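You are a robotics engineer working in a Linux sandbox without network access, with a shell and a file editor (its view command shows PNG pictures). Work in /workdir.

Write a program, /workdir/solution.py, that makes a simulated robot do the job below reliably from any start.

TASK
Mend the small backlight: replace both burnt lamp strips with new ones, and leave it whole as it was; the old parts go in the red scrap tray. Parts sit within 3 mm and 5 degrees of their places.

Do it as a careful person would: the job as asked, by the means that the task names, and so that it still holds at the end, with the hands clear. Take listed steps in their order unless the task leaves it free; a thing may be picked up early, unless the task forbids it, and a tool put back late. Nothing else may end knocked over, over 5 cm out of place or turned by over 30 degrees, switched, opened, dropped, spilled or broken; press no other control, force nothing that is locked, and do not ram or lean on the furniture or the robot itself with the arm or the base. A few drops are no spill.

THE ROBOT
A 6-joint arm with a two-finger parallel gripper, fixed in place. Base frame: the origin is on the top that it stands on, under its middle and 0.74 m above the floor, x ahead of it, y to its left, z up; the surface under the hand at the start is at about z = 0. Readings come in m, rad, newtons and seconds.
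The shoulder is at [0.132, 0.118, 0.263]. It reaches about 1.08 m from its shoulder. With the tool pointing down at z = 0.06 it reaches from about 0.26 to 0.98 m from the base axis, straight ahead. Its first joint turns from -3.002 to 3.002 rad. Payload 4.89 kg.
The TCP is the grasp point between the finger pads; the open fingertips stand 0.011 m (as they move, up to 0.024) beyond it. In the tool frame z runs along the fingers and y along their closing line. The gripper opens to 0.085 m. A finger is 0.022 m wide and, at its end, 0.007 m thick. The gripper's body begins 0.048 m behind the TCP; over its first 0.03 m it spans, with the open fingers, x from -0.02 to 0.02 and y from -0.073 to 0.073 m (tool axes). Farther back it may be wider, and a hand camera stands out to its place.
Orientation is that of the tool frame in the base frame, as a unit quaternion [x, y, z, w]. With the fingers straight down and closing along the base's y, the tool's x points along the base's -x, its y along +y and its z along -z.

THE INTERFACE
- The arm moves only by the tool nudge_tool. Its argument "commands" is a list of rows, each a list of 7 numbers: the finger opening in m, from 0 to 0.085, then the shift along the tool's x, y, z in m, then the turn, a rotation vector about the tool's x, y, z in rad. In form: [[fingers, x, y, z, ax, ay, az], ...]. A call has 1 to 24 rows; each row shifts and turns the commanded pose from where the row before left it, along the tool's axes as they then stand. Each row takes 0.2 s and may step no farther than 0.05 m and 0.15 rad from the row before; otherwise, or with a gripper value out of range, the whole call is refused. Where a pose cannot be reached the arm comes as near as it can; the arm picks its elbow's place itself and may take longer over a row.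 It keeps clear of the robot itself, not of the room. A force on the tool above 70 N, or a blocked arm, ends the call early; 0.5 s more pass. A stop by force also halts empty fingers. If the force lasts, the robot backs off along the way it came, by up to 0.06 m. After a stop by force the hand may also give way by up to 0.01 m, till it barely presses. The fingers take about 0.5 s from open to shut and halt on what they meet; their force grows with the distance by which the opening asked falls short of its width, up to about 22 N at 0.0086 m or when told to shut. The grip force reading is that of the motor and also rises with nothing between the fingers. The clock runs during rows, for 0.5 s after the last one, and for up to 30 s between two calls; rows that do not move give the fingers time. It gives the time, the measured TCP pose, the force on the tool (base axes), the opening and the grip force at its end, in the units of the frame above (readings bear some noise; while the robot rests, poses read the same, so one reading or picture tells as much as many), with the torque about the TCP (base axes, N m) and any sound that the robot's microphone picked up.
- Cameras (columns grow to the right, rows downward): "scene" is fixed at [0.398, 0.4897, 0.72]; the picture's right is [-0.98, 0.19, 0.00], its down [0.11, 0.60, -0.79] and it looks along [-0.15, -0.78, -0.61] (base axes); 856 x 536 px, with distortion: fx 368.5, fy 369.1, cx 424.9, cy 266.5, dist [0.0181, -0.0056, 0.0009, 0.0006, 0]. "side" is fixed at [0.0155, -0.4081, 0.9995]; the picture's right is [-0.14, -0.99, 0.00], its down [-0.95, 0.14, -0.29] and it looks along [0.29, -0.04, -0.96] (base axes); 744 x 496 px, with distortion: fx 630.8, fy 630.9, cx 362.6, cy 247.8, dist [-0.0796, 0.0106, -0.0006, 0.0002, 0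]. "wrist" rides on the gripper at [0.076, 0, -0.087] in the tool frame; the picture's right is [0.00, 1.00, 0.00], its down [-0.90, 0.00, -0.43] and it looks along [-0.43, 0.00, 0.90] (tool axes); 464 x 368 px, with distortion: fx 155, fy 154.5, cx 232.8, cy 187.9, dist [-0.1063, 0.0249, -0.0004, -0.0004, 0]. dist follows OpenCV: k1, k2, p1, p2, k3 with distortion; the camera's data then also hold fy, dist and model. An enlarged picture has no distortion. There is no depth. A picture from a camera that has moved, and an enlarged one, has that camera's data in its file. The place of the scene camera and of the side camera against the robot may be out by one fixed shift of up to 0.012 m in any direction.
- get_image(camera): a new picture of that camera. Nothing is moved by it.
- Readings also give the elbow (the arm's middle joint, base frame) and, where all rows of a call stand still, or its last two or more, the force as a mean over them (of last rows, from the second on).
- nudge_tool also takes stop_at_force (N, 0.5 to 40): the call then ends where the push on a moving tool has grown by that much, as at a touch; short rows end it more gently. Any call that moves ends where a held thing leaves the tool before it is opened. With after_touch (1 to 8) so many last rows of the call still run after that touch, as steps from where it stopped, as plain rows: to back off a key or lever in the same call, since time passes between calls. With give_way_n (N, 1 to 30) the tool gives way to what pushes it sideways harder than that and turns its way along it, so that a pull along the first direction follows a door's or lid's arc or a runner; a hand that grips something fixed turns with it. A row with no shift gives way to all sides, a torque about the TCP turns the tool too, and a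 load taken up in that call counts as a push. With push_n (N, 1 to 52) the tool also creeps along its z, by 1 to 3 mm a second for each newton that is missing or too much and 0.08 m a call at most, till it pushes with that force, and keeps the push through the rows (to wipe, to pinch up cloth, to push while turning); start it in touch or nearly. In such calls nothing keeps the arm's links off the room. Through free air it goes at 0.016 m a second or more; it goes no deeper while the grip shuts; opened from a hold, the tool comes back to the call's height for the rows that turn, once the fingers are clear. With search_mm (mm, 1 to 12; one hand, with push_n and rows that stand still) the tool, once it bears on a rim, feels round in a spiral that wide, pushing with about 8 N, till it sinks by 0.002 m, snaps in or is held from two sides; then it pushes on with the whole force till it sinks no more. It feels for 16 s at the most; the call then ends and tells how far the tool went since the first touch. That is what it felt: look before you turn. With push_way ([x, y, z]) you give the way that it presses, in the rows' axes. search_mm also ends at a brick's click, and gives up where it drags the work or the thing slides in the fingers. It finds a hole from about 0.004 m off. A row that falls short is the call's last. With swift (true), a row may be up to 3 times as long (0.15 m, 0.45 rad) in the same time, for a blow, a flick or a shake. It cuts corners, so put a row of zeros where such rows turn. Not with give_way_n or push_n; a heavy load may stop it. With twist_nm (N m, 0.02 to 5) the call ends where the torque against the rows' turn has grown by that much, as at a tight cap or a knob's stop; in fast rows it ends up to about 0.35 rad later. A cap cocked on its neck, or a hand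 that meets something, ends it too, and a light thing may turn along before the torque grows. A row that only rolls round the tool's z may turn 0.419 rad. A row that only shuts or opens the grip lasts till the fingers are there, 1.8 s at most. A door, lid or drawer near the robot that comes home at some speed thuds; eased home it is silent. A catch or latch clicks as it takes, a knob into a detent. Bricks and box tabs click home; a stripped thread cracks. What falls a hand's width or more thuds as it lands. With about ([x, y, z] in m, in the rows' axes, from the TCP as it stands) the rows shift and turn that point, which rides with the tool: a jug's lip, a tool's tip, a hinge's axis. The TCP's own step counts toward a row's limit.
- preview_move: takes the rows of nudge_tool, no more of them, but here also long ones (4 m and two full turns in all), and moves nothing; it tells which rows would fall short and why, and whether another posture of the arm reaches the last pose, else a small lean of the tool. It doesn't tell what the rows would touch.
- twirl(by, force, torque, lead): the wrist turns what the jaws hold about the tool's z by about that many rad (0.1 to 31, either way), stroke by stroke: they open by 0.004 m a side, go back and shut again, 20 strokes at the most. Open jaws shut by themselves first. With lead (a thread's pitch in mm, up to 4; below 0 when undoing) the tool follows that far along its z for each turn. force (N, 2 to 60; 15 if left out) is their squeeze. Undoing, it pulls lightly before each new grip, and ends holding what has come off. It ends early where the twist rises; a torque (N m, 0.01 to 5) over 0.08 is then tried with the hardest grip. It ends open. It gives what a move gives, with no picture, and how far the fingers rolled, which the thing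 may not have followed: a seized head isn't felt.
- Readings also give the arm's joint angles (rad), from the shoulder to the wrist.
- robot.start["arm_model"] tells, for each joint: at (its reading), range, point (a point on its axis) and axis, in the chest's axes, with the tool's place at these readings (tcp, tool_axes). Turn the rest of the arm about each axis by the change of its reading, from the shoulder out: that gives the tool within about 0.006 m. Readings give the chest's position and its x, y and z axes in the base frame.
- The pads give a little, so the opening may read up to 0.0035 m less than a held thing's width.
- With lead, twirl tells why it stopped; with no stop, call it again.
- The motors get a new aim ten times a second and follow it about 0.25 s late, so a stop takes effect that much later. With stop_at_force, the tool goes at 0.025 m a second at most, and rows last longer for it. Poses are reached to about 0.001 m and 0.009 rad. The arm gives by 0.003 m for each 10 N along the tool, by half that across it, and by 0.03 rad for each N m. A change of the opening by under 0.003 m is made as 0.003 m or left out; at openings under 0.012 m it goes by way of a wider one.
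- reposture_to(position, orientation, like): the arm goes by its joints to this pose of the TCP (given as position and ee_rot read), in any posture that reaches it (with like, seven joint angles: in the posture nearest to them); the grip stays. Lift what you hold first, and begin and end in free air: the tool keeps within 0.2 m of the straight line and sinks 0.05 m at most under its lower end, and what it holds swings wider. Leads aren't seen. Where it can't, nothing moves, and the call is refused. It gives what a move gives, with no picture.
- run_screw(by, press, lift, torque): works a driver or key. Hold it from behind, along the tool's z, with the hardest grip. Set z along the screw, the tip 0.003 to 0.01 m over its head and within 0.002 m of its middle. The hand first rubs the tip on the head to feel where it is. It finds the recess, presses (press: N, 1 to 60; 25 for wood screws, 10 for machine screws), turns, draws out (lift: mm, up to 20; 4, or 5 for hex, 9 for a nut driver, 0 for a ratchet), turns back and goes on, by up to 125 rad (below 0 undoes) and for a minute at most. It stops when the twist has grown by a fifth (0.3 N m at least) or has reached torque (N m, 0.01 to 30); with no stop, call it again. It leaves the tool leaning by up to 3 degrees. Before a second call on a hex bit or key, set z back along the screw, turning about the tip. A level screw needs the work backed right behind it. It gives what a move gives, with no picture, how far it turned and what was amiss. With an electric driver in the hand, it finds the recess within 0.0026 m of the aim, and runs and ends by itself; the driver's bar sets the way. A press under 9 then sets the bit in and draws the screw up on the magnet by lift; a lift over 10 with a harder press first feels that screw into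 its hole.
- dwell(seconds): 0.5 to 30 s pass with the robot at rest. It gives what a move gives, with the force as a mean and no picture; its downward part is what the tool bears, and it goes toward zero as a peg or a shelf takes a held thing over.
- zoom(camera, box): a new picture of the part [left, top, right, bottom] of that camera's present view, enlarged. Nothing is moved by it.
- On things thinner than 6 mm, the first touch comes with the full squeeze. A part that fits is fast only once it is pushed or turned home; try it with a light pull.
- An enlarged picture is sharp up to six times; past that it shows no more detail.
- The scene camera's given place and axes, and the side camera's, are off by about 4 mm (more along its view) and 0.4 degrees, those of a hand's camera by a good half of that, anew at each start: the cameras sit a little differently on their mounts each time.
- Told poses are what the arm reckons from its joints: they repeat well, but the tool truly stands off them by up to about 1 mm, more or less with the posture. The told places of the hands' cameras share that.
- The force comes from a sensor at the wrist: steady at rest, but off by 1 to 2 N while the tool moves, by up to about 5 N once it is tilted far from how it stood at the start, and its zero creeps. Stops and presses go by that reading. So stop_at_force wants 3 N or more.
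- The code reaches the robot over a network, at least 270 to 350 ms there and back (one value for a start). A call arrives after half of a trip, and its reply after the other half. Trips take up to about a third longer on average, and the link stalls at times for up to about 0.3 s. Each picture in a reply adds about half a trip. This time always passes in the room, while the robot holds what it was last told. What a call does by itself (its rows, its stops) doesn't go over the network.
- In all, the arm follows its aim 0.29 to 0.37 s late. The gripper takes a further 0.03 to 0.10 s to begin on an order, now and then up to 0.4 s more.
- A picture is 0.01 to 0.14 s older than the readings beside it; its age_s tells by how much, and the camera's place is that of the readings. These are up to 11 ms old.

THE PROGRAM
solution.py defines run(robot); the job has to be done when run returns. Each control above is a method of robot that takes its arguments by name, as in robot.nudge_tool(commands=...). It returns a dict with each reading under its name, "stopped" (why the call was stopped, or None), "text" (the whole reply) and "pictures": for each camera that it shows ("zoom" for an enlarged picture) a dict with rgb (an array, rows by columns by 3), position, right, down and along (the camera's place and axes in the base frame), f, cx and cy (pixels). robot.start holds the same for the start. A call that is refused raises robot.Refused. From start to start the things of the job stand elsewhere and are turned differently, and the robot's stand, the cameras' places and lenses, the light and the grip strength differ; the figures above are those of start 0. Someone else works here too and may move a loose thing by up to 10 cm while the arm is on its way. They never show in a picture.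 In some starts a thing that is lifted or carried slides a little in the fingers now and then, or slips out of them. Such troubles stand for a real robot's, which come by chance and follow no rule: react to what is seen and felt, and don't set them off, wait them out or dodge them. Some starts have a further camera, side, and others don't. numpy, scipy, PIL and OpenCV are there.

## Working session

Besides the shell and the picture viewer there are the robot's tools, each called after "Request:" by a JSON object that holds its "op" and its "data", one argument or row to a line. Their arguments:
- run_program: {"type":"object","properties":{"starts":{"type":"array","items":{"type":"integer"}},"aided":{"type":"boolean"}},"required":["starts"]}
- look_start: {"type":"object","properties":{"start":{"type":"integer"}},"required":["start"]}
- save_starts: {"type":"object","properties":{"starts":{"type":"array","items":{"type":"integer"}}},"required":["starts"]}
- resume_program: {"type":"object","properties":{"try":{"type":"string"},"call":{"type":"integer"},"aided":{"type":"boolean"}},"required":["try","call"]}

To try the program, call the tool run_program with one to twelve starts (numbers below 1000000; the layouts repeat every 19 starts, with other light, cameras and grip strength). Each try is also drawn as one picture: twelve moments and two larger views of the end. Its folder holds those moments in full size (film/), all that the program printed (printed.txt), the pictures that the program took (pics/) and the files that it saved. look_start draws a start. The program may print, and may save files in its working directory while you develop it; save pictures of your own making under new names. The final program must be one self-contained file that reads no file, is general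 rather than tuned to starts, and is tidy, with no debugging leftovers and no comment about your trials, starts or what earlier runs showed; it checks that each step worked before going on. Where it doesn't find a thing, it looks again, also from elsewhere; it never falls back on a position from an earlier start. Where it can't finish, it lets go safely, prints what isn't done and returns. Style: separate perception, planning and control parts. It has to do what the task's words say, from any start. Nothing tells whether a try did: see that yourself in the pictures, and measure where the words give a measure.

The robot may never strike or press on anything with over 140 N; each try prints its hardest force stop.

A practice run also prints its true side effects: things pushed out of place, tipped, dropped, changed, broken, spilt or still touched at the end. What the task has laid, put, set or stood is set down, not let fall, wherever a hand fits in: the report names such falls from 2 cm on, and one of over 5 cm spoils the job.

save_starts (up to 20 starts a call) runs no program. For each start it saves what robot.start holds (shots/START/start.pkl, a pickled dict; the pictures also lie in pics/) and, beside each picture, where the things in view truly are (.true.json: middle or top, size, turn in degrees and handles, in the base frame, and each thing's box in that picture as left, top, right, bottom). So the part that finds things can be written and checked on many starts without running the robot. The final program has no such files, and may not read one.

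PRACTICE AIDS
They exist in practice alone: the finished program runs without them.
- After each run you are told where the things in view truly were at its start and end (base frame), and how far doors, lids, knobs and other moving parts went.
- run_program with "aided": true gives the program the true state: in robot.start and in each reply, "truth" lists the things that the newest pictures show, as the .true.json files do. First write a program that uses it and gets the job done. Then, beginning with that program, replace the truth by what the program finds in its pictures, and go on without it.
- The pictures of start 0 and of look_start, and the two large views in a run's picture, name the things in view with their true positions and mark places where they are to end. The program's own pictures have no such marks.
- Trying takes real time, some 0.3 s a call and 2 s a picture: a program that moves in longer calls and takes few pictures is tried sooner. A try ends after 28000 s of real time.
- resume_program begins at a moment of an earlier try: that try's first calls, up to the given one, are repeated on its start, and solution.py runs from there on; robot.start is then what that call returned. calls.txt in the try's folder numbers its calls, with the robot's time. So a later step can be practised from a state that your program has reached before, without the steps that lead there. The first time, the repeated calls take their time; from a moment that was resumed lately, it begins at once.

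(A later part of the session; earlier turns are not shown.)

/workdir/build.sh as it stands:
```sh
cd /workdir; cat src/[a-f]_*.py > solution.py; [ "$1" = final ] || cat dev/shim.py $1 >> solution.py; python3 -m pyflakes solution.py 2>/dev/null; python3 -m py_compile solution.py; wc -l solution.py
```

```bash
cd /workdir; cat src/e_control.py
```

```text
# ======================================================================
# Control
# ======================================================================

MOST_ROWS = 24
HIGH_UP = 0.36
LIKE_ENOUGH = 0.45
TOUCH_FORCE = 6
PLUG_FORCE = 25
PULL_FORCE = 38

ON_TABLE = doubt((5, 5, 0.7), (0.1, 0.1, 2))
ANYHOW = doubt((10, 10, 10), (25, 8, 5))


class Arm:
    """Moves the tool and keeps the latest readings."""

    def __init__(self, robot):
        self.robot, self.kinematics = robot, Kinematics(robot.start)
        self.opening, self.heard = FULLY_OPEN, ""
        self.read(robot.start)
        self.aim = self.frame

    def read(self, reply):
        self.frame = pose(reply["position"], Rotation.from_quat(reply["ee_rot"]).as_matrix())
        self.joints = np.array(reply["joint angles"])[self.kinematics.used]
        self.width = reply["width"]
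        self.heard += str(reply.get("heard", ""))

    def rows(self, start, way):
        return [[float(self.opening), *departure(a, b).tolist()] for a, b in zip([start] + way, way)]

    def can_follow(self, way):
        chosen = np.unique(np.linspace(0, len(way) - 1, MOST_ROWS).round().astype(int))
        try:
            reply = self.robot.preview_move(commands=self.rows(self.frame, [way[i] for i in chosen]))
        except self.robot.Refused:
            return False
        return "every row is in reach" in reply["text"]

    def follow(self, way, force=None):
        """Go on from the last aim, stopping at a force if one is given; returns why it stopped, or None."""
        options = {"stop_at_force": force} if force else {}
        for first in range(0, len(way), MOST_ROWS):
            part = way[first:first + MOST_ROWS]
            reply = self.robot.nudge_tool(commands=self.rows(self.aim, part), **options)
            self.read(reply)
            self.aim = self.frame if reply["stopped"] else part[-1]
            if reply["stopped"]:
                return reply["stopped"]
        return None

    def move(self, way, force=None):
        """Go through free air and make sure of arriving."""
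        self.aim = self.frame
        stopped = self.follow(way, force)
        distance, angle = gap(self.frame, way[-1])
        if stopped or distance > 10 * MM or angle > 3 * DEG:
            raise Trouble(f"the arm did not arrive ({stopped or 'it fell short'})")

    def move_to(self, goal, force=None, step=0.02):
        self.move(straight(self.frame, goal, step) + [goal], force)

    def creep_to(self, goal, force):
        """Go on from the last aim in short rows, so that a touch is gentle."""
        return self.follow(straight(self.aim, goal, 1.5 * MM) + [goal] * 2, force)

    def ease_off(self):
        """Stop pressing down."""
        self.follow([shifted(self.aim, Z * (self.frame[2, 3] - self.aim[2, 3]))])

    def set_fingers(self, opening):
        self.opening = opening
        self.follow([self.aim])

    def holds(self, grip):
        return self.opening == 0 and -2.2 * MM < self.width - grip.width < 2.2 * MM

    def snapped(self):
        """Whether the last thing heard was a part going home."""
        return self.heard.rfind("snap") > self.heard.rfind("pop")


class Camera:
    """Takes enlarged pictures with the hand's camera."""

    def __init__(self, robot, arm):
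        self.robot, self.arm = robot, arm
        self.lens = View(robot.start["pictures"]["wrist"])
        self.mount, self.slip = inverse(arm.frame) @ self.lens.frame, np.zeros(6)

    def fingers(self):
        return finger_shape(round(self.arm.width / MM)).placed(self.arm.frame)

    def zoom(self, marks):
        """A view that takes in the given points, as far as the camera sees them."""
        self.lens.frame = nudged(self.arm.frame @ self.mount, self.slip)
        pixels = self.lens.project(marks)
        low = np.clip(pixels.min(axis=0) - 5, 0, self.lens.size - 40)
        high = np.clip(pixels.max(axis=0) + 5, low + 30, self.lens.size)
        reply = self.robot.zoom(camera="wrist", box=[int(edge) for edge in (*low, *high)])
        view = View(reply["pictures"]["zoom"])
        view.frame, view.blinds = nudged(view.told, self.slip), Shape(self.fingers())
        return view


class Lookout:
    """Takes the camera to where it can see things, and brings the scene up to date."""

    def __init__(self, camera, planner):
        self.camera, self.planner, self.arm, self.scene = camera, planner, planner.arm, planner.scene

    def look_from(self, marks, side_mm, facing=None):
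        """Put the camera by the marks, at an offset along the job board's axes."""
        eye = marks.mean(axis=0) + self.scene.board[:3, :3] @ side_mm * MM
        way = self.planner.viewpoint(marks, eye, self.camera.mount, facing)
        if way is None:
            raise Trouble("there is no way to a viewpoint")
        self.arm.opening = FULLY_OPEN
        self.arm.move(way + way[-1:])

    def overview(self, looks, guess, reach, turn_by):
        """Score and pose of a fixture's rough looks, seen from high up."""
        marks = carry(guess, looks[0][0].corners)
        self.look_from(marks, (0, -30, 440))
        view = self.camera.zoom(np.vstack([marks + step for step in ring(np.zeros(3), reach)]))
        angles = yaw_of(guess) + np.arange(-turn_by, turn_by + 1) * DEG
        return (*match_looks(looks, view, guess[:3, 3], reach, angles, 3 * MM), view)

    def calibrate(self):
        """Measure the backlight with the hand turned in several ways; returns the likeness."""
        pan, views = self.scene.pan, []
        for yaw, lean, side in ((-80, 0, (-20, -30, 190)), (0, 20, (0, -110, 250)), (80, 0, (20, -30, 190))):
            facing = pan.frame @ spin(X, lean * DEG) @ spin(Z, yaw * DEG) @ frame_from(np.zeros(3), -Y, -Z)
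            spots = [(pan.frame @ seat @ offset(25))[:3, 3] for seat in STRIP_SEATS[1:3]]
            self.look_from(np.vstack([ring(spot, 0.03) for spot in spots]), side, facing)
            views += [self.camera.zoom(ring(spot, 0.075)) for spot in spots]
        shape = self.scene.assembly(pan)
        frame, self.camera.slip = calibrate(shape, pan.frame, views)
        pan.put(frame)
        return likeness(shape, frame, views)

    def close_views(self, part, fixture, spot):
        """A wide and a tight view of a part and of a spot on a fixture."""
        around = ring(spot, 0.125 if fixture is self.scene.tray else 0.065)
        return [self.camera.zoom(np.vstack([part.marks, around])),
                self.camera.zoom(np.vstack([ring(point, 0.022) for point in (part.frame[:3, 3], spot)]))]

    def refit_fixture(self, fixture, views):
        score, frame = best_fit(self.scene.assembly(fixture), [levelled(fixture.frame)], views, ON_TABLE)
        fixture.lost = score < LIKE_ENOUGH
        if fixture.lost:
            raise Trouble(f"the {fixture.kind.name} is not where it was")
        fixture.put(frame)

    def refit_part(self, part, views, prior):
        views = views[-1:] if part.kind is PEG else views
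        score, frame = best_fit(part.kind.shape, [part.frame], views, prior, (5, 4, 3, 2))
        part.lost = score < LIKE_ENOUGH
        if part.lost:
            raise Trouble(f"a {part.kind.name} is not where it was expected")
        return frame

    def check_resting(self, part):
        """From the present pose, measure a part that is not in the hand; returns its pose."""
        views = self.close_views(part, part.holder, part.frame[:3, 3])
        if part.holder:
            self.refit_fixture(part.holder, views)
        turns = (0.4, 0.4, 0.1) if part.kind is PEG else (8, 2, 3)
        return self.refit_part(part, views, doubt((2, 2, 2), turns))

    def check_held(self, part, fixture, spot):
        """Measure how a part sits in the fingers and where the fixture under it is."""
        views = self.close_views(part, fixture, spot)
        prior = doubt((1, 1, 2), (0.3, 1, 0.1) if part.kind is PEG else (1, 3, 1), inverse(part.place))
        part.put(self.refit_part(part, views, prior), self.arm)
        for view in views:
            view.blinds = Shape(self.camera.fingers() + part.kind.shape.placed(part.frame))
        self.refit_fixture(fixture, views)

    def find_fixture(self, fixture):
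        """Find a fixture again that is no longer where it was."""
        score, frame, _ = self.overview(fixture.kind.looks, levelled(fixture.frame), 0.13, 35)
        if score < 0.5:
            raise Trouble(f"the {fixture.kind.name} cannot be found")
        fixture.put(frame)
        self.look_from(fixture.marks, (0, -40, 250))
        self.refit_fixture(fixture, [self.camera.zoom(fixture.marks)])

    def is_known(self, kind, view, spot):
        for part in self.scene.parts:
            if part.kind is kind and not part.lost:
                seen = pose(view.at_height(carry(part.frame, (0, 0, 5 * MM)), spot[2, 3]), part.frame[:3, :3])
                if gap(seen, spot)[0] < 10 * MM if kind is PEG else same_bar(spot, seen):
                    return True
        return False

    def search(self, kind, centre, reach):
        """Yields the poses of parts of a kind round a point that the scene does not have."""
        centre = np.r_[centre[:2], 20 * MM]
        for side in ((80, -20), (-80, -20), (0, -100), (0, 40)):
            try:
                self.look_from(ring(centre, 0.6 * reach), (*side, 270))
            except Trouble:
                continue
            wide, hopes = self.camera.zoom(ring(centre, reach)), []
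            for spot in [spot for spot in sightings(kind, wide, centre, reach) if not self.is_known(kind, wide, spot)][:4]:
                close = self.camera.zoom(carry(spot, kind.shape.corners * 1.15))
                score, frame = best_fit(kind.shape, attitudes(kind, close, spot), [close], ANYHOW)
                if score > 0.8 * LIKE_ENOUGH:
                    hopes.append((score, frame, close))
            for _, frame, close in sorted(hopes, key=lambda hope: -hope[0]):
                spot = frame_from(carry(frame, (0, 0, 7 * MM * (kind is PEG))), heading(yaw_of(frame)), Z)
                if not self.is_known(kind, close, spot):
                    score, frame = self.second_look(kind, frame, spot, close)
                    if score > 1.25 * LIKE_ENOUGH:
                        yield frame

    def second_look(self, kind, frame, spot, first):
        """Likeness and pose of a part from a first view and one from its other side."""
        away = self.scene.board[:3, :3].T @ unit((spot[:3, 3] - first.frame[:3, 3]) * [1, 1, 0])
        marks = carry(frame, kind.shape.corners * 1.15)
        for side in (60 * away, 60 * np.cross(away, Z), -60 * np.cross(away, Z)):
            try:
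                self.look_from(marks, side + 200 * Z)
            except Trouble:
                continue
            views = [first, self.camera.zoom(marks)]
            return best_fit(kind.shape, [frame] + attitudes(kind, first, spot), views, ANYHOW)
        return 0.0, frame

    def find_part(self, part):
        """Find a part again that has been moved or has slipped."""
        for reach in (0.17, 0.3):
            for frame in self.search(part.kind, part.frame[:3, 3], reach):
                part.put(frame)
                part.lost = False
                return
        raise Trouble(f"a {part.kind.name} cannot be found")


class Handler:
    """Takes parts and leaves them at their targets."""

    def __init__(self, lookout):
        self.lookout, self.planner, self.arm, self.scene = lookout, lookout.planner, lookout.arm, lookout.scene
        self.part, self.grip = None, None

    def rise(self, load=None, force=None):
        """Draw the hand up to where it is free to travel."""
        body = hand_points(self.grip.width if load else self.arm.opening, load)
        direction = Z if load else way_out(self.arm.frame)
        terrain = self.scene.terrain(without=load)
        self.arm.move_to(self.planner.hover(self.arm.frame, body, terrain, direction), force, step=0.01)

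    def take(self, part, grip, tool):
        arm, terrain = self.arm, self.scene.terrain()
        way = self.planner.way_down(tool, hand_points(max(grip.opening, arm.width)), terrain, way_out(tool))
        if way is None:
            raise Trouble(f"there is no way to a {part.kind.name}")
        arm.opening = grip.opening
        arm.move(way + way[-1:])
        expected, found = part.frame, self.lookout.check_resting(part)
        part.put(found, part.holder)
        distance, angle = gap(expected, found)
        if distance > 6 * MM or angle > 8 * DEG:
            raise Trouble(f"a {part.kind.name} has been moved")
        tool = found @ inverse(expected) @ tool
        part.lost = True
        arm.move_to(shifted(tool, 10 * MM * way_out(tool)), TOUCH_FORCE)
        arm.move_to(tool, TOUCH_FORCE, step=3 * MM)
        arm.set_fingers(0)
        if not arm.holds(grip):
            raise Trouble(f"the fingers missed a {part.kind.name}")
        in_hand = inverse(arm.frame) @ found
        part.holder, part.place = arm, shifted(inverse(tool) @ found, (in_hand - inverse(tool) @ found)[:3, 3] * [1, 0, 1])
        self.part, self.grip, part.lost = part, grip, False
        self.rise(part, PULL_FORCE)
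        self.check_hold()

    def check_hold(self):
        if not self.arm.holds(self.grip):
            raise Trouble(f"a {self.part.kind.name} has slipped from the fingers")

    def line_up(self, target):
        """Bring the held part over a place of the target; returns the place and the tool's pose there."""
        for _ in range(3):
            plan = self.planner.placement(self.part, self.grip, target)
            if plan is None:
                break
            place, way = plan
            planned = target.fixture.frame @ place @ inverse(self.part.place)
            self.arm.move(way + way[-1:])
            self.check_hold()
            self.lookout.check_held(self.part, target.fixture, (target.fixture.frame @ place)[:3, 3])
            tool = target.fixture.frame @ place @ inverse(self.part.place)
            distance, angle = gap(planned, tool)
            fits = self.planner.hand_fits(tool, self.grip, self.scene.terrain(without=self.part), 0.0)
            if distance < (5 * MM if fits else 2 * MM) and angle < 4 * DEG:
                return place, tool
        raise Trouble(f"a {self.part.kind.name} cannot be brought to the {target.fixture.kind.name} as it is held")

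    def lower(self, target, tool):
        """Lower the held part into its place; tells whether it got there."""
        arm = self.arm
        for height in (5 * MM, 2 * MM) if target.depth else (4 * MM,):
            arm.move_to(shifted(tool, Z * (target.depth + height)), TOUCH_FORCE)
        arm.heard = ""
        beyond, force = (7 * MM, PLUG_FORCE) if target.snaps else (1.5 * MM, TOUCH_FORCE)
        arm.creep_to(shifted(tool, -Z * beyond), force)
        self.check_hold()
        home = arm.snapped() if target.snaps else arm.frame[2, 3] - tool[2, 3] < 3.5 * MM
        arm.ease_off()
        return home

    def leave(self, target):
        """Put the held part at a target, let go and see that it stays there."""
        part = self.part
        for _ in range(4):
            place, tool = self.line_up(target)
            if self.lower(target, tool):
                break
            self.rise(part, PULL_FORCE)
        else:
            raise Trouble(f"a {part.kind.name} does not go into the {target.fixture.kind.name}")
        self.release()
        part.put(target.fixture.frame @ place, target.fixture if target.depth else None)
        self.rise()
        found = self.lookout.check_resting(part)
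        distance, angle = gap(part.frame, found)
        if not target.depth:
            part.put(found)
        elif distance > 2.5 * MM or angle > 5 * DEG or (target.snaps and not self.arm.snapped()):
            part.put(found)
            raise Trouble(f"a {part.kind.name} does not sit right")

    def release(self):
        self.arm.set_fingers(max(self.arm.width + 8 * MM, self.grip.opening))
        self.part.put(self.part.frame)
        self.part = None

    def set_aside(self):
        """Set the held part down in a safe place, or else gently where the hand is."""
        part = self.part
        for target in self.scene.stops(part.kind):
            try:
                return self.leave(target)
            except Trouble:
                if not (self.part and self.arm.holds(self.grip)):
                    return None
        terrain = self.scene.terrain(without=part)
        drop = terrain.clearance(carry(self.arm.frame, hand_points(self.grip.width, part)))
        self.arm.creep_to(shifted(self.arm.frame, -Z * drop), TOUCH_FORCE)
        return None

    def get_clear(self):
        """After trouble: end with empty fingers, clear of everything."""
        if self.part and self.arm.holds(self.grip):
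            self.set_aside()
        if self.part:
            self.part.lost = True
            self.release()
        elif self.arm.opening == 0:
            self.arm.set_fingers(min(max(self.arm.width + 8 * MM, 22 * MM), FULLY_OPEN))
        self.rise()
```

```bash
cd /workdir; cat src/f_job.py; cat dev/shim.py
```

```text
# ======================================================================
# The job
# ======================================================================

TRIES = 10


class Job:
    """The repair from the first look to the last."""

    def __init__(self, robot):
        self.robot, self.arm = robot, Arm(robot)
        self.camera = Camera(robot, self.arm)
        self.scene = self.planner = self.lookout = self.handler = None
        self.to_do = ["find the backlight"]

    def adopt(self, board):
        self.scene = Scene(levelled(board))
        self.planner = Planner(self.scene, self.arm)
        self.lookout = Lookout(self.camera, self.planner)
        self.handler = Handler(self.lookout)

    def board_guesses(self):
        """Yields likely poses of the job board: from the first pictures, then with the arm elsewhere."""
        arm, pictures = self.arm, self.robot.start["pictures"]
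        if arm.frame[2, 3] < HIGH_UP:
            arm.move_to(shifted(arm.frame, Z * (HIGH_UP - arm.frame[2, 3])))
        for bearing in (-60, -20, 20, None):
            matches = [match_looks(BOARD_LOOKS, View(picture), np.array([0.25, 0]), 0.7, np.arange(0, 360, 4) * DEG, 8 * MM)
                       for picture in pictures.values()]
            yield from (frame for score, frame in sorted(matches, key=lambda match: -match[0]) if score > 0.55)
            if bearing is not None:
                outward = heading(bearing * DEG)
                goal = frame_from(arm.kinematics.pivot + 0.38 * outward + 0.45 * Z, -outward, -Z)
                arm.move(sweep(arm.frame, goal, arm.kinematics.pivot, 0))
                pictures = {name: self.robot.get_image(camera=name)["pictures"][name] for name in pictures}

    def survey(self):
        """Find the backlight and tell its burnt strips from the good ones; returns the strips and pegs."""
        for guess in self.board_guesses():
            try:
                self.adopt(guess)
                score, board, view = self.lookout.overview(BOARD_LOOKS, guess, 0.05, 6)
                if score < 0.6:
                    continue
                self.adopt(board)
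                scorches = [scorch(board @ seat, view) for seat in STRIP_SEATS]
                kinds = [BURNT_STRIP if rank >= 2 else NEW_STRIP for rank in np.argsort(np.argsort(scorches))]
                strips = [self.scene.add(kind, seat, self.scene.pan) for kind, seat in zip(kinds, STRIP_SEATS)]
                pegs = [self.scene.add(PEG, seat, self.scene.pan) for seat in PEG_SEATS]
                if np.diff(sorted(scorches))[1] > 0.2 and self.lookout.calibrate() > LIKE_ENOUGH:
                    self.scene.settle()
                    return strips, pegs
            except Trouble:
                continue
        raise Trouble("the backlight with its two burnt strips cannot be found")

    def find_spares(self):
        spares, centre = [], (self.scene.board @ SPARES_PLACE)[:3, 3]
        for reach in (0.2, 0.33):
            for frame in self.lookout.search(NEW_STRIP, centre, reach):
                spares.append(self.scene.add(NEW_STRIP, frame))
                if len(spares) == 2:
                    return spares
        raise Trouble("two new strips cannot be found")

    def find_lost_things(self):
        for fixture in (self.scene.pan, self.scene.tray, self.scene.block):
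            if fixture.lost:
                self.lookout.find_fixture(fixture)
        for part in self.scene.parts:
            if part.lost:
                self.lookout.find_part(part)

    def next_move(self, parts, target):
        """One of the parts, where to take it next, and how; a part that lies badly goes by way of a stop."""
        stops = [target] + self.scene.stops(parts[0].kind)
        for gap_needed, stop, part in itertools.product((PAD_GAP, -PAD_GAP), stops, parts):
            plan = self.planner.transfer(part, stop, gap_needed)
            if plan:
                return part, stop, plan
        parts[0].lost = True
        raise Trouble(f"there is no way to take a {parts[0].kind.name}")

    def bring(self, parts, target):
        """Get one of the parts to a target, whatever moves or slips meanwhile; returns that part."""
        trouble = Trouble("a part could not be turned the right way up")
        for _ in range(TRIES):
            self.find_lost_things()
            if target.fixture is self.scene.tray and self.scene.in_tray(parts[0]):
                return parts[0]
            try:
                part, stop, plan = self.next_move(parts, target)
                self.handler.take(part, *plan)
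                self.handler.leave(stop)
                if stop is target:
                    return part
                parts = [part]
            except Trouble as latest:
                trouble = latest
                self.handler.get_clear()
        raise trouble

    def mend(self):
        strips, pegs = self.survey()
        scene, slots = self.scene, [slot for slot, strip in enumerate(strips) if strip.kind is BURNT_STRIP]
        self.to_do = [f"{step} of strip {slot + 1}" for slot in slots for step in
                      ("take out the peg", "scrap the burnt one", "plug in the new one", "put back the peg")]
        spares = self.find_spares()
        for slot in slots:
            for parts, target in (([pegs[slot]], scene.parking()), ([strips[slot]], scene.scrap()),
                                  (spares, scene.socket(slot)), ([pegs[slot]], scene.peg_hole(slot))):
                parts.remove(self.bring(parts, target))
                self.to_do.pop(0)

    def withdraw(self):
        if self.handler:
            self.handler.get_clear()
        self.arm.opening = FULLY_OPEN
        self.arm.move_to(shifted(self.arm.frame, Z * max(0.2 - self.arm.frame[2, 3], 0)))


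def run(robot):
    job = Job(robot)
    for stage in (job.mend, job.withdraw):
        try:
            stage()
        except (Trouble, robot.Refused) as trouble:
            print(f"Stopped: {trouble}.")
    print("Not done: " + "; ".join(job.to_do) + "." if job.to_do else "The backlight is mended.")


# ---------------- development shim ----------------
import pickle, time as _time, traceback as _tb
np.set_printoptions(precision=1, suppress=True, linewidth=220)
_out = open('log.txt', 'w', buffering=1); _S = dict(clock=0, n=0, views=0, fits=[], job=None, truth=[], prev=0, t0=_time.time())
def _log(*a): print(f"{_S['clock']:6.1f} #{_S['n']:<3d}", *a, file=_out)
def _fr(F):
    j = _S['job']; B = inverse(j.scene.board) @ F if j and j.scene else F
    return f"[{B[0,3]*1e3:.1f} {B[1,3]*1e3:.1f} {B[2,3]*1e3:.1f} | yaw {yaw_of(B)/DEG:.1f} pitch {-np.arcsin(B[2,0])/DEG:.1f} roll {np.arctan2(B[2,1],B[2,2])/DEG:.1f}]"
class _Robot:
    def __init__(s, r): s.r = r; s.start = r.start; s.Refused = r.Refused
    def __getattr__(s, name):
        def call(**kw):
            _S['n'] += 1
            try: r = getattr(s.r, name)(**kw)
            except s.r.Refused as e: _log('REFUSED', name, str(e)[:200]); raise
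            _S['clock'] = r.get('clock', _S['clock'])
            if r.get('truth'): _S['truth'] = r['truth']
            if name == 'preview_move':
                if 'every row is in reach' not in r['text']: _log('  preview:', r['text'][:160].replace('\n', ' '))
            elif name == 'nudge_tool':
                T = pose(r['position'], Rotation.from_quat(r['ee_rot']).as_matrix())
                ex = [k[:40] for k in r if 'reach' in k]
                _log(f"  mv{len(kw['commands'])} g{kw['commands'][0][0]*1e3:.0f} f{kw.get('stop_at_force','-')}", _fr(T @ spin(X, np.pi)), 'F', np.array(r.get('mean force', r['contact_force'])), f"w{r['width']*1e3:.1f}", r.get('heard', ''), (r['stopped'] or '')[:70], *ex)
            return r
        return call
_vi = View.__init__
def _view_init(s, p):
    _vi(s, p); s.pic = dict(p); s.pic['rgb'] = cv2.imencode('.png', p['rgb'])[1]; s.pic = {k: v for k, v in s.pic.items()}
View.__init__ = _view_init
def _solids(sh): return None if sh is None else [(s.corners, s.colour, s.spacing) for s in sh.solids]
def _record(tag, shape, guesses, views, prior, score, frame, reaches=None):
    k = len(_S['fits']); _S['fits'].append(tag)
    name = next((x.name for x in (NEW_STRIP, BURNT_STRIP, PEG) if x.shape is shape), f'fixture{len(shape.solids)}')
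    pickle.dump(dict(name=name, shape=_solids(shape), guesses=guesses, prior=prior, score=score, frame=frame, reaches=reaches,
                     views=[(v.pic, v.frame, _solids(v.blinds)) for v in views], truth=_S['truth']), open(f'fit{k:03d}.pkl', 'wb'))
    d = departure(guesses[0], frame); t = ''
    c = carry(frame, (0, 0, 7 * MM if name == 'peg' else 2 * MM))
    near = [np.array(x['centre']) - c for x in _S['truth'] if 'centre' in x and x['name'].split()[-1] == name.split()[-1]]
    if near: t = f"truth-est {min(near, key=np.linalg.norm)*1e3}"
    _log(f' fit{k:03d} {tag} {name} n{len(guesses)} like {score:.2f}', _fr(frame), 'moved', d[:3] * 1e3, d[3:] / DEG, t)
_bf = best_fit
def best_fit(shape, guesses, views, prior, *a):
    score, frame = _bf(shape, guesses, views, prior, *a); _record('', shape, guesses, views, prior, score, frame, a); return score, frame
_cal = calibrate
def calibrate(shape, guess, views):
    frame, slip = _cal(shape, guess, views); _log('slip', slip[:3] * 1e3, slip[3:] * 1e3, 'pan', frame[:3, 3] * 1e3, yaw_of(frame) / DEG)
    _record('cal', shape, [guess], views, None, likeness(shape, frame, views), frame); return frame, slip
def _trace(owner, name, show=lambda a, r: ''):
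    f = getattr(owner, name) if owner else globals()[name]
    def g(*a, **k):
        t = _time.process_time()
        try: r = f(*a, **k)
        except Trouble as e: _log(f'{name} TROUBLE', e); raise
        _log(name, show(a, r), f'cpu{_time.process_time()-t:.1f}'); return r
    setattr(owner, name, g) if owner else globals().__setitem__(name, g)
_trace(None, 'match_looks', lambda a, r: (round(float(r[0]), 2), None if r[1] is None else (r[1][:2, 3] * 1e3, round(yaw_of(r[1]) / DEG))))
_trace(None, 'sightings', lambda a, r: [_fr(x).split(' pitch')[0] for x in r[:6]])
_trace(Planner, 'transfer', lambda a, r: (a[1].kind.name, a[2].fixture.kind.name, len(a[2].places), r and (round(r[0].cost, 2), r[0].width, _fr(r[1] @ spin(X, np.pi)))))
_trace(Planner, 'placement', lambda a, r: r and _fr(a[3].fixture.frame @ r[0]))
_trace(Handler, 'take'); _trace(Handler, 'leave'); _trace(Handler, 'lower', lambda a, r: (r, _fr(a[2] @ spin(X, np.pi)))); _trace(Handler, 'get_clear')
_trace(Lookout, 'find_part'); _trace(Lookout, 'find_fixture'); _trace(Lookout, 'look_from')
_trace(Job, 'bring', lambda a, r: f'DONE {r.kind.name} -> {a[2].fixture.kind.name} real {_time.time()-_S["t0"]:.0f}')
_sc = scorch
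def scorch(seat, view):
    r = _sc(seat, view); _log(f'scorch {r:.2f}'); return r
_ji = Job.__init__
def _job_init(s, robot): _ji(s, robot); _S['job'] = s
Job.__init__ = _job_init
_run = run
def run(robot):
    try: _run(_Robot(robot))
    except Exception: _log(_tb.format_exc()); print('CRASH', _tb.format_exc()[-600:])
    _log('END real', round(_time.time() - _S['t0']))
```

```bash
cd /workdir; sh build.sh
```

```text
1660 solution.py
```

Request:
{"op": "run_program", "data": {
  "starts": [1,6,11,10,17,12,9,14],
  "aided": true
}}

```text
start 1: the program ran to its end; ended at 655 s after 572 calls; force stops 0; side effects: none; picture: runs/013_start1/film.png
truly, at the start (base frame, m): white lamp strip middle [0.292, -0.125, 0.01], turned 104.0 degrees; spacer peg middle [0.136, -0.37, 0.03], turned -90.0 degrees; white lamp strip middle [0.192, -0.47, 0.025], turned -90.0 degrees; spacer peg middle [0.136, -0.47, 0.03], turned -90.0 degrees; white lamp strip middle [0.217, -0.25, 0.022], turned -90.0 degrees; spacer peg middle [0.136, -0.57, 0.03], turned -90.0 degrees; white lamp strip middle [0.192, -0.67, 0.025], turned -90.0 degrees; spacer peg middle [0.136, -0.67, 0.03], turned -90.0 degrees; burnt lamp strip middle [0.192, -0.37, 0.025], turned -90.0 degrees; burnt lamp strip middle [0.192, -0.57, 0.025], turned -90.0 degrees; scrap tray top [0.192, -0.825, 0.012], turned -90.0 degrees; backlight pan middle [0.192, -0.52, 0.017], turned -90.0 degrees; grey job board middle [0.192, -0.525, 0.01], turned -90.0 degrees
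truly, at the end (base frame, m): white lamp strip middle [0.292, -0.125, 0.01], turned 104.0 degrees; spacer peg middle [0.136, -0.37, 0.029], turned 175.0 degrees; white lamp strip middle [0.192, -0.47, 0.025], turned -90.0 degrees; spacer peg middle [0.136, -0.47, 0.03], turned -90.0 degrees; white lamp strip middle [0.192, -0.37, 0.025], turned -90.0 degrees; spacer peg middle [0.191, -0.42, 0.029], turned -93.0 degrees; white lamp strip middle [0.192, -0.67, 0.025], turned -90.0 degrees; spacer peg middle [0.136, -0.67, 0.03], turned -90.0 degrees; burnt lamp strip middle [0.206, -0.844, 0.022], turned -90.0 degrees; burnt lamp strip middle [0.192, -0.57, 0.025], turned -90.0 degrees; scrap tray top [0.192, -0.825, 0.012], turned -90.0 degrees; backlight pan middle [0.192, -0.52, 0.017], turned -90.0 degrees; grey job board middle [0.192, -0.525, 0.01], turned -90.0 degrees; leaflet middle [0.481, -0.583, 0.133], turned -89.0 degrees; red scrap tray middle [0.192, -0.825, 0.021], turned -90.0 degrees
Stopped: a peg cannot be brought to the peg block as it is held.
Not done: take out the peg of strip 3; scrap the burnt one of strip 3; plug in the new one of strip 3; put back the peg of strip 3.

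start 6: the program ran to its end; ended at 467 s after 284 calls; force stops 0; side effects: none; picture: runs/013_start6/film.png
truly, at the start (base frame, m): white lamp strip middle [0.338, -0.144, 0.015], turned 142.0 degrees; spacer peg middle [0.236, -0.37, 0.03], turned -90.0 degrees; white lamp strip middle [0.292, -0.47, 0.025], turned -90.0 degrees; spacer peg middle [0.236, -0.47, 0.03], turned -90.0 degrees; white lamp strip middle [0.395, -0.277, 0.017], turned -107.0 degrees; spacer peg middle [0.236, -0.57, 0.03], turned -90.0 degrees; white lamp strip middle [0.292, -0.67, 0.025], turned -90.0 degrees; spacer peg middle [0.236, -0.67, 0.03], turned -90.0 degrees; burnt lamp strip middle [0.292, -0.37, 0.025], turned -90.0 degrees; burnt lamp strip middle [0.292, -0.57, 0.025], turned -90.0 degrees; scrap tray top [0.292, -0.825, 0.012], turned -90.0 degrees; backlight pan middle [0.292, -0.52, 0.017], turned -90.0 degrees; grey job board middle [0.292, -0.525, 0.01], turned -90.0 degrees; leaflet middle [0.565, -0.563, 0.133], turned -91.0 degrees
truly, at the end (base frame, m): white lamp strip middle [0.292, -0.371, 0.025], turned -90.0 degrees; spacer peg middle [0.236, -0.371, 0.03], turned -127.0 degrees; white lamp strip middle [0.292, -0.471, 0.025], turned -90.0 degrees; spacer peg middle [0.236, -0.471, 0.03], turned -90.0 degrees; white lamp strip middle [0.292, -0.571, 0.025], turned -90.0 degrees; spacer peg middle [0.236, -0.57, 0.03], turned -114.0 degrees; white lamp strip middle [0.292, -0.671, 0.025], turned -90.0 degrees; spacer peg middle [0.236, -0.671, 0.03], turned -90.0 degrees; burnt lamp strip middle [0.304, -0.844, 0.022], turned -90.0 degrees; burnt lamp strip middle [0.28, -0.807, 0.022], turned -90.0 degrees;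 scrap tray top [0.292, -0.825, 0.012], turned -90.0 degrees; backlight pan middle [0.292, -0.521, 0.017], turned -90.0 degrees; grey job board middle [0.292, -0.525, 0.01], turned -90.0 degrees; red scrap tray middle [0.292, -0.825, 0.021], turned -90.0 degrees; leaflet middle [0.565, -0.563, 0.133], turned -91.0 degrees
The backlight is mended.

start 11: the program ran to its end; ended at 1015 s after 657 calls; force stops 0; side effects: none; picture: runs/013_start11/film.png
truly, at the start (base frame, m): white lamp strip middle [0.331, -0.22, 0.022], turned 100.0 degrees; spacer peg middle [0.236, -0.37, 0.03], turned -90.0 degrees; white lamp strip middle [0.292, -0.47, 0.025], turned -90.0 degrees; spacer peg middle [0.236, -0.47, 0.03], turned -90.0 degrees; white lamp strip middle [0.317, -0.25, 0.022], turned -90.0 degrees; spacer peg middle [0.236, -0.57, 0.03], turned -90.0 degrees; white lamp strip middle [0.292, -0.67, 0.025], turned -90.0 degrees; spacer peg middle [0.236, -0.67, 0.03], turned -90.0 degrees; burnt lamp strip middle [0.292, -0.37, 0.025], turned -90.0 degrees; burnt lamp strip middle [0.292, -0.57, 0.025], turned -90.0 degrees; scrap tray top [0.292, -0.825, 0.012], turned -90.0 degrees; backlight pan middle [0.292, -0.52, 0.017], turned -90.0 degrees; grey job board middle [0.292, -0.525, 0.01], turned -90.0 degrees; leaflet middle [0.566, -0.577, 0.133], turned -91.0 degrees
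truly, at the end (base frame, m): white lamp strip middle [0.292, -0.571, 0.025], turned 90.0 degrees; spacer peg middle [0.236, -0.371, 0.029], turned -125.0 degrees; white lamp strip middle [0.292, -0.471, 0.025], turned -90.0 degrees; spacer peg middle [0.236, -0.471, 0.03], turned -90.0 degrees; white lamp strip middle [0.292, -0.371, 0.025], turned -90.0 degrees; spacer peg middle [0.29, -0.421, 0.029], turned -135.0 degrees; white lamp strip middle [0.292, -0.671, 0.025], turned -90.0 degrees; spacer peg middle [0.236, -0.671, 0.03], turned -90.0 degrees; burnt lamp strip middle [0.306, -0.844, 0.022], turned -90.0 degrees; burnt lamp strip middle [0.279, -0.808, 0.022], turned -90.0 degrees; scrap tray top [0.292, -0.825, 0.012], turned -90.0 degrees; backlight pan middle [0.292, -0.521, 0.017], turned -90.0 degrees; grey job board middle [0.292, -0.525, 0.01], turned -90.0 degrees; leaflet middle [0.566, -0.577, 0.133], turned -91.0 degrees; red scrap tray middle [0.292, -0.825, 0.021], turned -90.0 degrees
Stopped: a peg cannot be brought to the backlight as it is held.
Not done: put back the peg of strip 3.

start 10: the program ran to its end; ended at 330 s after 208 calls; force stops 0; side effects: none; picture: runs/013_start10/film.png
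truly, at the start (base frame, m): white lamp strip middle [0.3, -0.153, 0.018], turned -102.0 degrees; spacer peg middle [0.236, -0.37, 0.03], turned -90.0 degrees; white lamp strip middle [0.292, -0.47, 0.025], turned -90.0 degrees; spacer peg middle [0.236, -0.47, 0.03], turned -90.0 degrees; white lamp strip middle [0.361, -0.22, 0.018], turned 81.0 degrees; spacer peg middle [0.236, -0.57, 0.03], turned -90.0 degrees; white lamp strip middle [0.292, -0.67, 0.025], turned -90.0 degrees; spacer peg middle [0.236, -0.67, 0.03], turned -90.0 degrees; burnt lamp strip middle [0.292, -0.37, 0.025], turned -90.0 degrees; burnt lamp strip middle [0.292, -0.57, 0.025], turned -90.0 degrees; scrap tray top [0.292, -0.825, 0.012], turned -90.0 degrees; leaflet middle [0.575, -0.496, 0.133], turned -92.0 degrees
truly, at the end (base frame, m): white lamp strip middle [0.292, -0.57, 0.025], turned -90.0 degrees; spacer peg middle [0.236, -0.37, 0.03], turned -120.0 degrees; white lamp strip middle [0.292, -0.47, 0.025], turned -90.0 degrees; spacer peg middle [0.236, -0.47, 0.03], turned -90.0 degrees; white lamp strip middle [0.292, -0.37, 0.025], turned -90.0 degrees; spacer peg middle [0.236, -0.57, 0.029], turned -117.0 degrees; white lamp strip middle [0.292, -0.67, 0.025], turned -90.0 degrees; spacer peg middle [0.236, -0.67, 0.03], turned -90.0 degrees; burnt lamp strip middle [0.306, -0.843, 0.022], turned -90.0 degrees; burnt lamp strip middle [0.28, -0.807, 0.022], turned -90.0 degrees; scrap tray top [0.292, -0.825, 0.012], turned -90.0 degrees; backlight pan middle [0.292, -0.52, 0.017], turned -90.0 degrees; grey job board middle [0.292, -0.525, 0.01], turned -90.0 degrees; red scrap tray middle [0.292, -0.825, 0.021], turned -90.0 degrees; leaflet middle [0.575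, -0.496, 0.133], turned -92.0 degrees
truly, parts that move: brown mailer right inner wall turns from 90 (shut) to 0 (open) degrees: 0 at the start, 0 to 0 on the way, 0 at the end
The backlight is mended.

start 17: the program ran to its end; ended at 312 s after 209 calls; force stops 0; side effects: none; picture: runs/013_start17/film.png
truly, at the start (base frame, m): white lamp strip middle [0.299, -0.153, 0.018], turned 111.0 degrees; spacer peg middle [0.236, -0.37, 0.03], turned -90.0 degrees; white lamp strip middle [0.292, -0.47, 0.025], turned -90.0 degrees; spacer peg middle [0.236, -0.47, 0.03], turned -90.0 degrees; white lamp strip middle [0.31, -0.221, 0.018], turned 92.0 degrees; spacer peg middle [0.236, -0.57, 0.03], turned -90.0 degrees; white lamp strip middle [0.292, -0.67, 0.025], turned -90.0 degrees; spacer peg middle [0.236, -0.67, 0.03], turned -90.0 degrees; burnt lamp strip middle [0.292, -0.37, 0.025], turned -90.0 degrees; burnt lamp strip middle [0.292, -0.57, 0.025], turned -90.0 degrees; scrap tray top [0.292, -0.825, 0.012], turned -90.0 degrees
truly, at the end (base frame, m): white lamp strip middle [0.292, -0.57, 0.025], turned -90.0 degrees; spacer peg middle [0.236, -0.37, 0.029], turned -123.0 degrees; white lamp strip middle [0.292, -0.47, 0.025], turned -90.0 degrees; spacer peg middle [0.236, -0.47, 0.03], turned -90.0 degrees; white lamp strip middle [0.292, -0.37, 0.025], turned -90.0 degrees; spacer peg middle [0.236, -0.57, 0.03], turned -121.0 degrees; white lamp strip middle [0.292, -0.67, 0.025], turned -90.0 degrees; spacer peg middle [0.236, -0.67, 0.03], turned -90.0 degrees; burnt lamp strip middle [0.306, -0.843, 0.022], turned -90.0 degrees; burnt lamp strip middle [0.28, -0.807, 0.022], turned -90.0 degrees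; scrap tray top [0.292, -0.825, 0.012], turned -90.0 degrees; backlight pan middle [0.292, -0.52, 0.017], turned -90.0 degrees; grey job board middle [0.292, -0.525, 0.01], turned -90.0 degrees; red scrap tray middle [0.292, -0.825, 0.021], turned -90.0 degrees; leaflet middle [0.572, -0.533, 0.133], turned -92.0 degrees
The backlight is mended.

start 12: the program ran to its end; ended at 327 s after 207 calls; force stops 0; side effects: none; picture: runs/013_start12/film.png
truly, at the start (base frame, m): white lamp strip middle [0.33, -0.091, 0.013], turned 114.0 degrees; spacer peg middle [0.236, -0.32, 0.03], turned -90.0 degrees; white lamp strip middle [0.292, -0.42, 0.025], turned -90.0 degrees; spacer peg middle [0.236, -0.42, 0.03], turned -90.0 degrees; white lamp strip middle [0.317, -0.2, 0.022], turned -90.0 degrees; spacer peg middle [0.236, -0.52, 0.03], turned -90.0 degrees; white lamp strip middle [0.292, -0.62, 0.025], turned -90.0 degrees; spacer peg middle [0.236, -0.62, 0.03], turned -90.0 degrees; burnt lamp strip middle [0.292, -0.32, 0.025], turned -90.0 degrees; burnt lamp strip middle [0.292, -0.52, 0.025], turned -90.0 degrees; scrap tray top [0.292, -0.775, 0.012], turned -90.0 degrees; leaflet middle [0.557, -0.435, 0.133], turned -88.0 degrees; backlight pan middle [0.292, -0.47, 0.017], turned -90.0 degrees; grey job board middle [0.292, -0.475, 0.01], turned -90.0 degrees
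truly, at the end (base frame, m): white lamp strip middle [0.292, -0.52, 0.025], turned -90.0 degrees; spacer peg middle [0.236, -0.32, 0.03], turned -105.0 degrees; white lamp strip middle [0.292, -0.42, 0.025], turned -90.0 degrees; spacer peg middle [0.236, -0.42, 0.03], turned -90.0 degrees; white lamp strip middle [0.292, -0.32, 0.025], turned -90.0 degrees; spacer peg middle [0.236, -0.52, 0.029], turned -105.0 degrees; white lamp strip middle [0.292, -0.62, 0.025], turned -90.0 degrees; spacer peg middle [0.236, -0.62, 0.03], turned -90.0 degrees; burnt lamp strip middle [0.307, -0.793, 0.022], turned -90.0 degrees; burnt lamp strip middle [0.28, -0.758, 0.022], turned -90.0 degrees; scrap tray top [0.292, -0.775, 0.012], turned -90.0 degrees; backlight pan middle [0.292, -0.47, 0.017], turned -90.0 degrees; grey job board middle [0.292, -0.475, 0.01], turned -90.0 degrees; red scrap tray middle [0.292, -0.775, 0.021], turned -90.0 degrees; leaflet middle [0.557, -0.435, 0.133], turned -88.0 degrees
The backlight is mended.

start 9: the program ran to its end; ended at 325 s after 213 calls; force stops 0; side effects: none; picture: runs/013_start9/film.png
truly, at the start (base frame, m): white lamp strip middle [0.364, -0.144, 0.017], turned 135.0 degrees; spacer peg middle [0.236, -0.37, 0.03], turned -90.0 degrees; white lamp strip middle [0.292, -0.47, 0.025], turned -90.0 degrees; spacer peg middle [0.236, -0.47, 0.03], turned -90.0 degrees; white lamp strip middle [0.317, -0.25, 0.022], turned -90.0 degrees; spacer peg middle [0.236, -0.57, 0.03], turned -90.0 degrees; white lamp strip middle [0.292, -0.67, 0.025], turned -90.0 degrees; spacer peg middle [0.236, -0.67, 0.03], turned -90.0 degrees; burnt lamp strip middle [0.292, -0.37, 0.025], turned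 -90.0 degrees; burnt lamp strip middle [0.292, -0.57, 0.025], turned -90.0 degrees; scrap tray top [0.292, -0.825, 0.012], turned -90.0 degrees; backlight pan middle [0.292, -0.52, 0.017], turned -90.0 degrees; grey job board middle [0.292, -0.525, 0.01], turned -90.0 degrees; red scrap tray middle [0.292, -0.825, 0.021], turned -90.0 degrees
truly, at the end (base frame, m): white lamp strip middle [0.292, -0.57, 0.025], turned -90.0 degrees; spacer peg middle [0.236, -0.37, 0.029], turned -120.0 degrees; white lamp strip middle [0.292, -0.47, 0.025], turned -90.0 degrees; spacer peg middle [0.236, -0.47, 0.03], turned -90.0 degrees; white lamp strip middle [0.292, -0.37, 0.025], turned -90.0 degrees; spacer peg middle [0.236, -0.57, 0.029], turned -120.0 degrees; white lamp strip middle [0.292, -0.67, 0.025], turned -90.0 degrees; spacer peg middle [0.236, -0.67, 0.03], turned -90.0 degrees; burnt lamp strip middle [0.305, -0.844, 0.022], turned -90.0 degrees; burnt lamp strip middle [0.279, -0.808, 0.022], turned -90.0 degrees; scrap tray top [0.292, -0.825, 0.012], turned -90.0 degrees; backlight pan middle [0.292, -0.52, 0.017], turned -90.0 degrees; grey job board middle [0.292, -0.525, 0.01], turned -90.0 degrees; red scrap tray middle [0.292, -0.825, 0.021], turned -90.0 degrees; leaflet middle [0.561, -0.539, 0.133], turned -87.0 degrees
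The backlight is mended.

start 14: the program ran to its end; ended at 316 s after 206 calls; force stops 0; side effects: none; picture: runs/013_start14/film.png
truly, at the start (base frame, m): white lamp strip middle [0.856, -0.289, 0.015], turned -137.0 degrees; spacer peg middle [0.63, -0.236, 0.03], turned -180.0 degrees; white lamp strip middle [0.53, -0.292, 0.025], turned -180.0 degrees; spacer peg middle [0.53, -0.236, 0.03], turned -180.0 degrees; white lamp strip middle [0.75, -0.317, 0.022], turned 180.0 degrees; spacer peg middle [0.43, -0.236, 0.03], turned -180.0 degrees; white lamp strip middle [0.33, -0.292, 0.025], turned -180.0 degrees; spacer peg middle [0.33, -0.236, 0.03], turned -180.0 degrees; burnt lamp strip middle [0.63, -0.292, 0.025], turned -180.0 degrees; burnt lamp strip middle [0.43, -0.292, 0.025], turned -180.0 degrees; scrap tray top [0.175, -0.292, 0.012], turned -180.0 degrees
truly, at the end (base frame, m): white lamp strip middle [0.43, -0.292, 0.025], turned 180.0 degrees; spacer peg middle [0.63, -0.236, 0.03], turned -180.0 degrees; white lamp strip middle [0.53, -0.292, 0.025], turned 180.0 degrees; spacer peg middle [0.53, -0.236, 0.03], turned 180.0 degrees; white lamp strip middle [0.63, -0.292, 0.025], turned -180.0 degrees; spacer peg middle [0.43, -0.236, 0.03], turned -179.0 degrees; white lamp strip middle [0.33, -0.292, 0.025], turned 180.0 degrees; spacer peg middle [0.33, -0.236, 0.03], turned 180.0 degrees; burnt lamp strip middle [0.193, -0.306, 0.022], turned -180.0 degrees; burnt lamp strip middle [0.165, -0.306, 0.022], turned 180.0 degrees; scrap tray top [0.175, -0.292, 0.012], turned 180.0 degrees; backlight pan middle [0.48, -0.292, 0.017], turned 180.0 degrees; grey job board middle [0.475, -0.292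, 0.01], turned 180.0 degrees; leaflet middle [0.45, -0.54, 0.133], turned -180.0 degrees; red scrap tray middle [0.175, -0.292, 0.021], turned 180.0 degrees
The backlight is mended.
```

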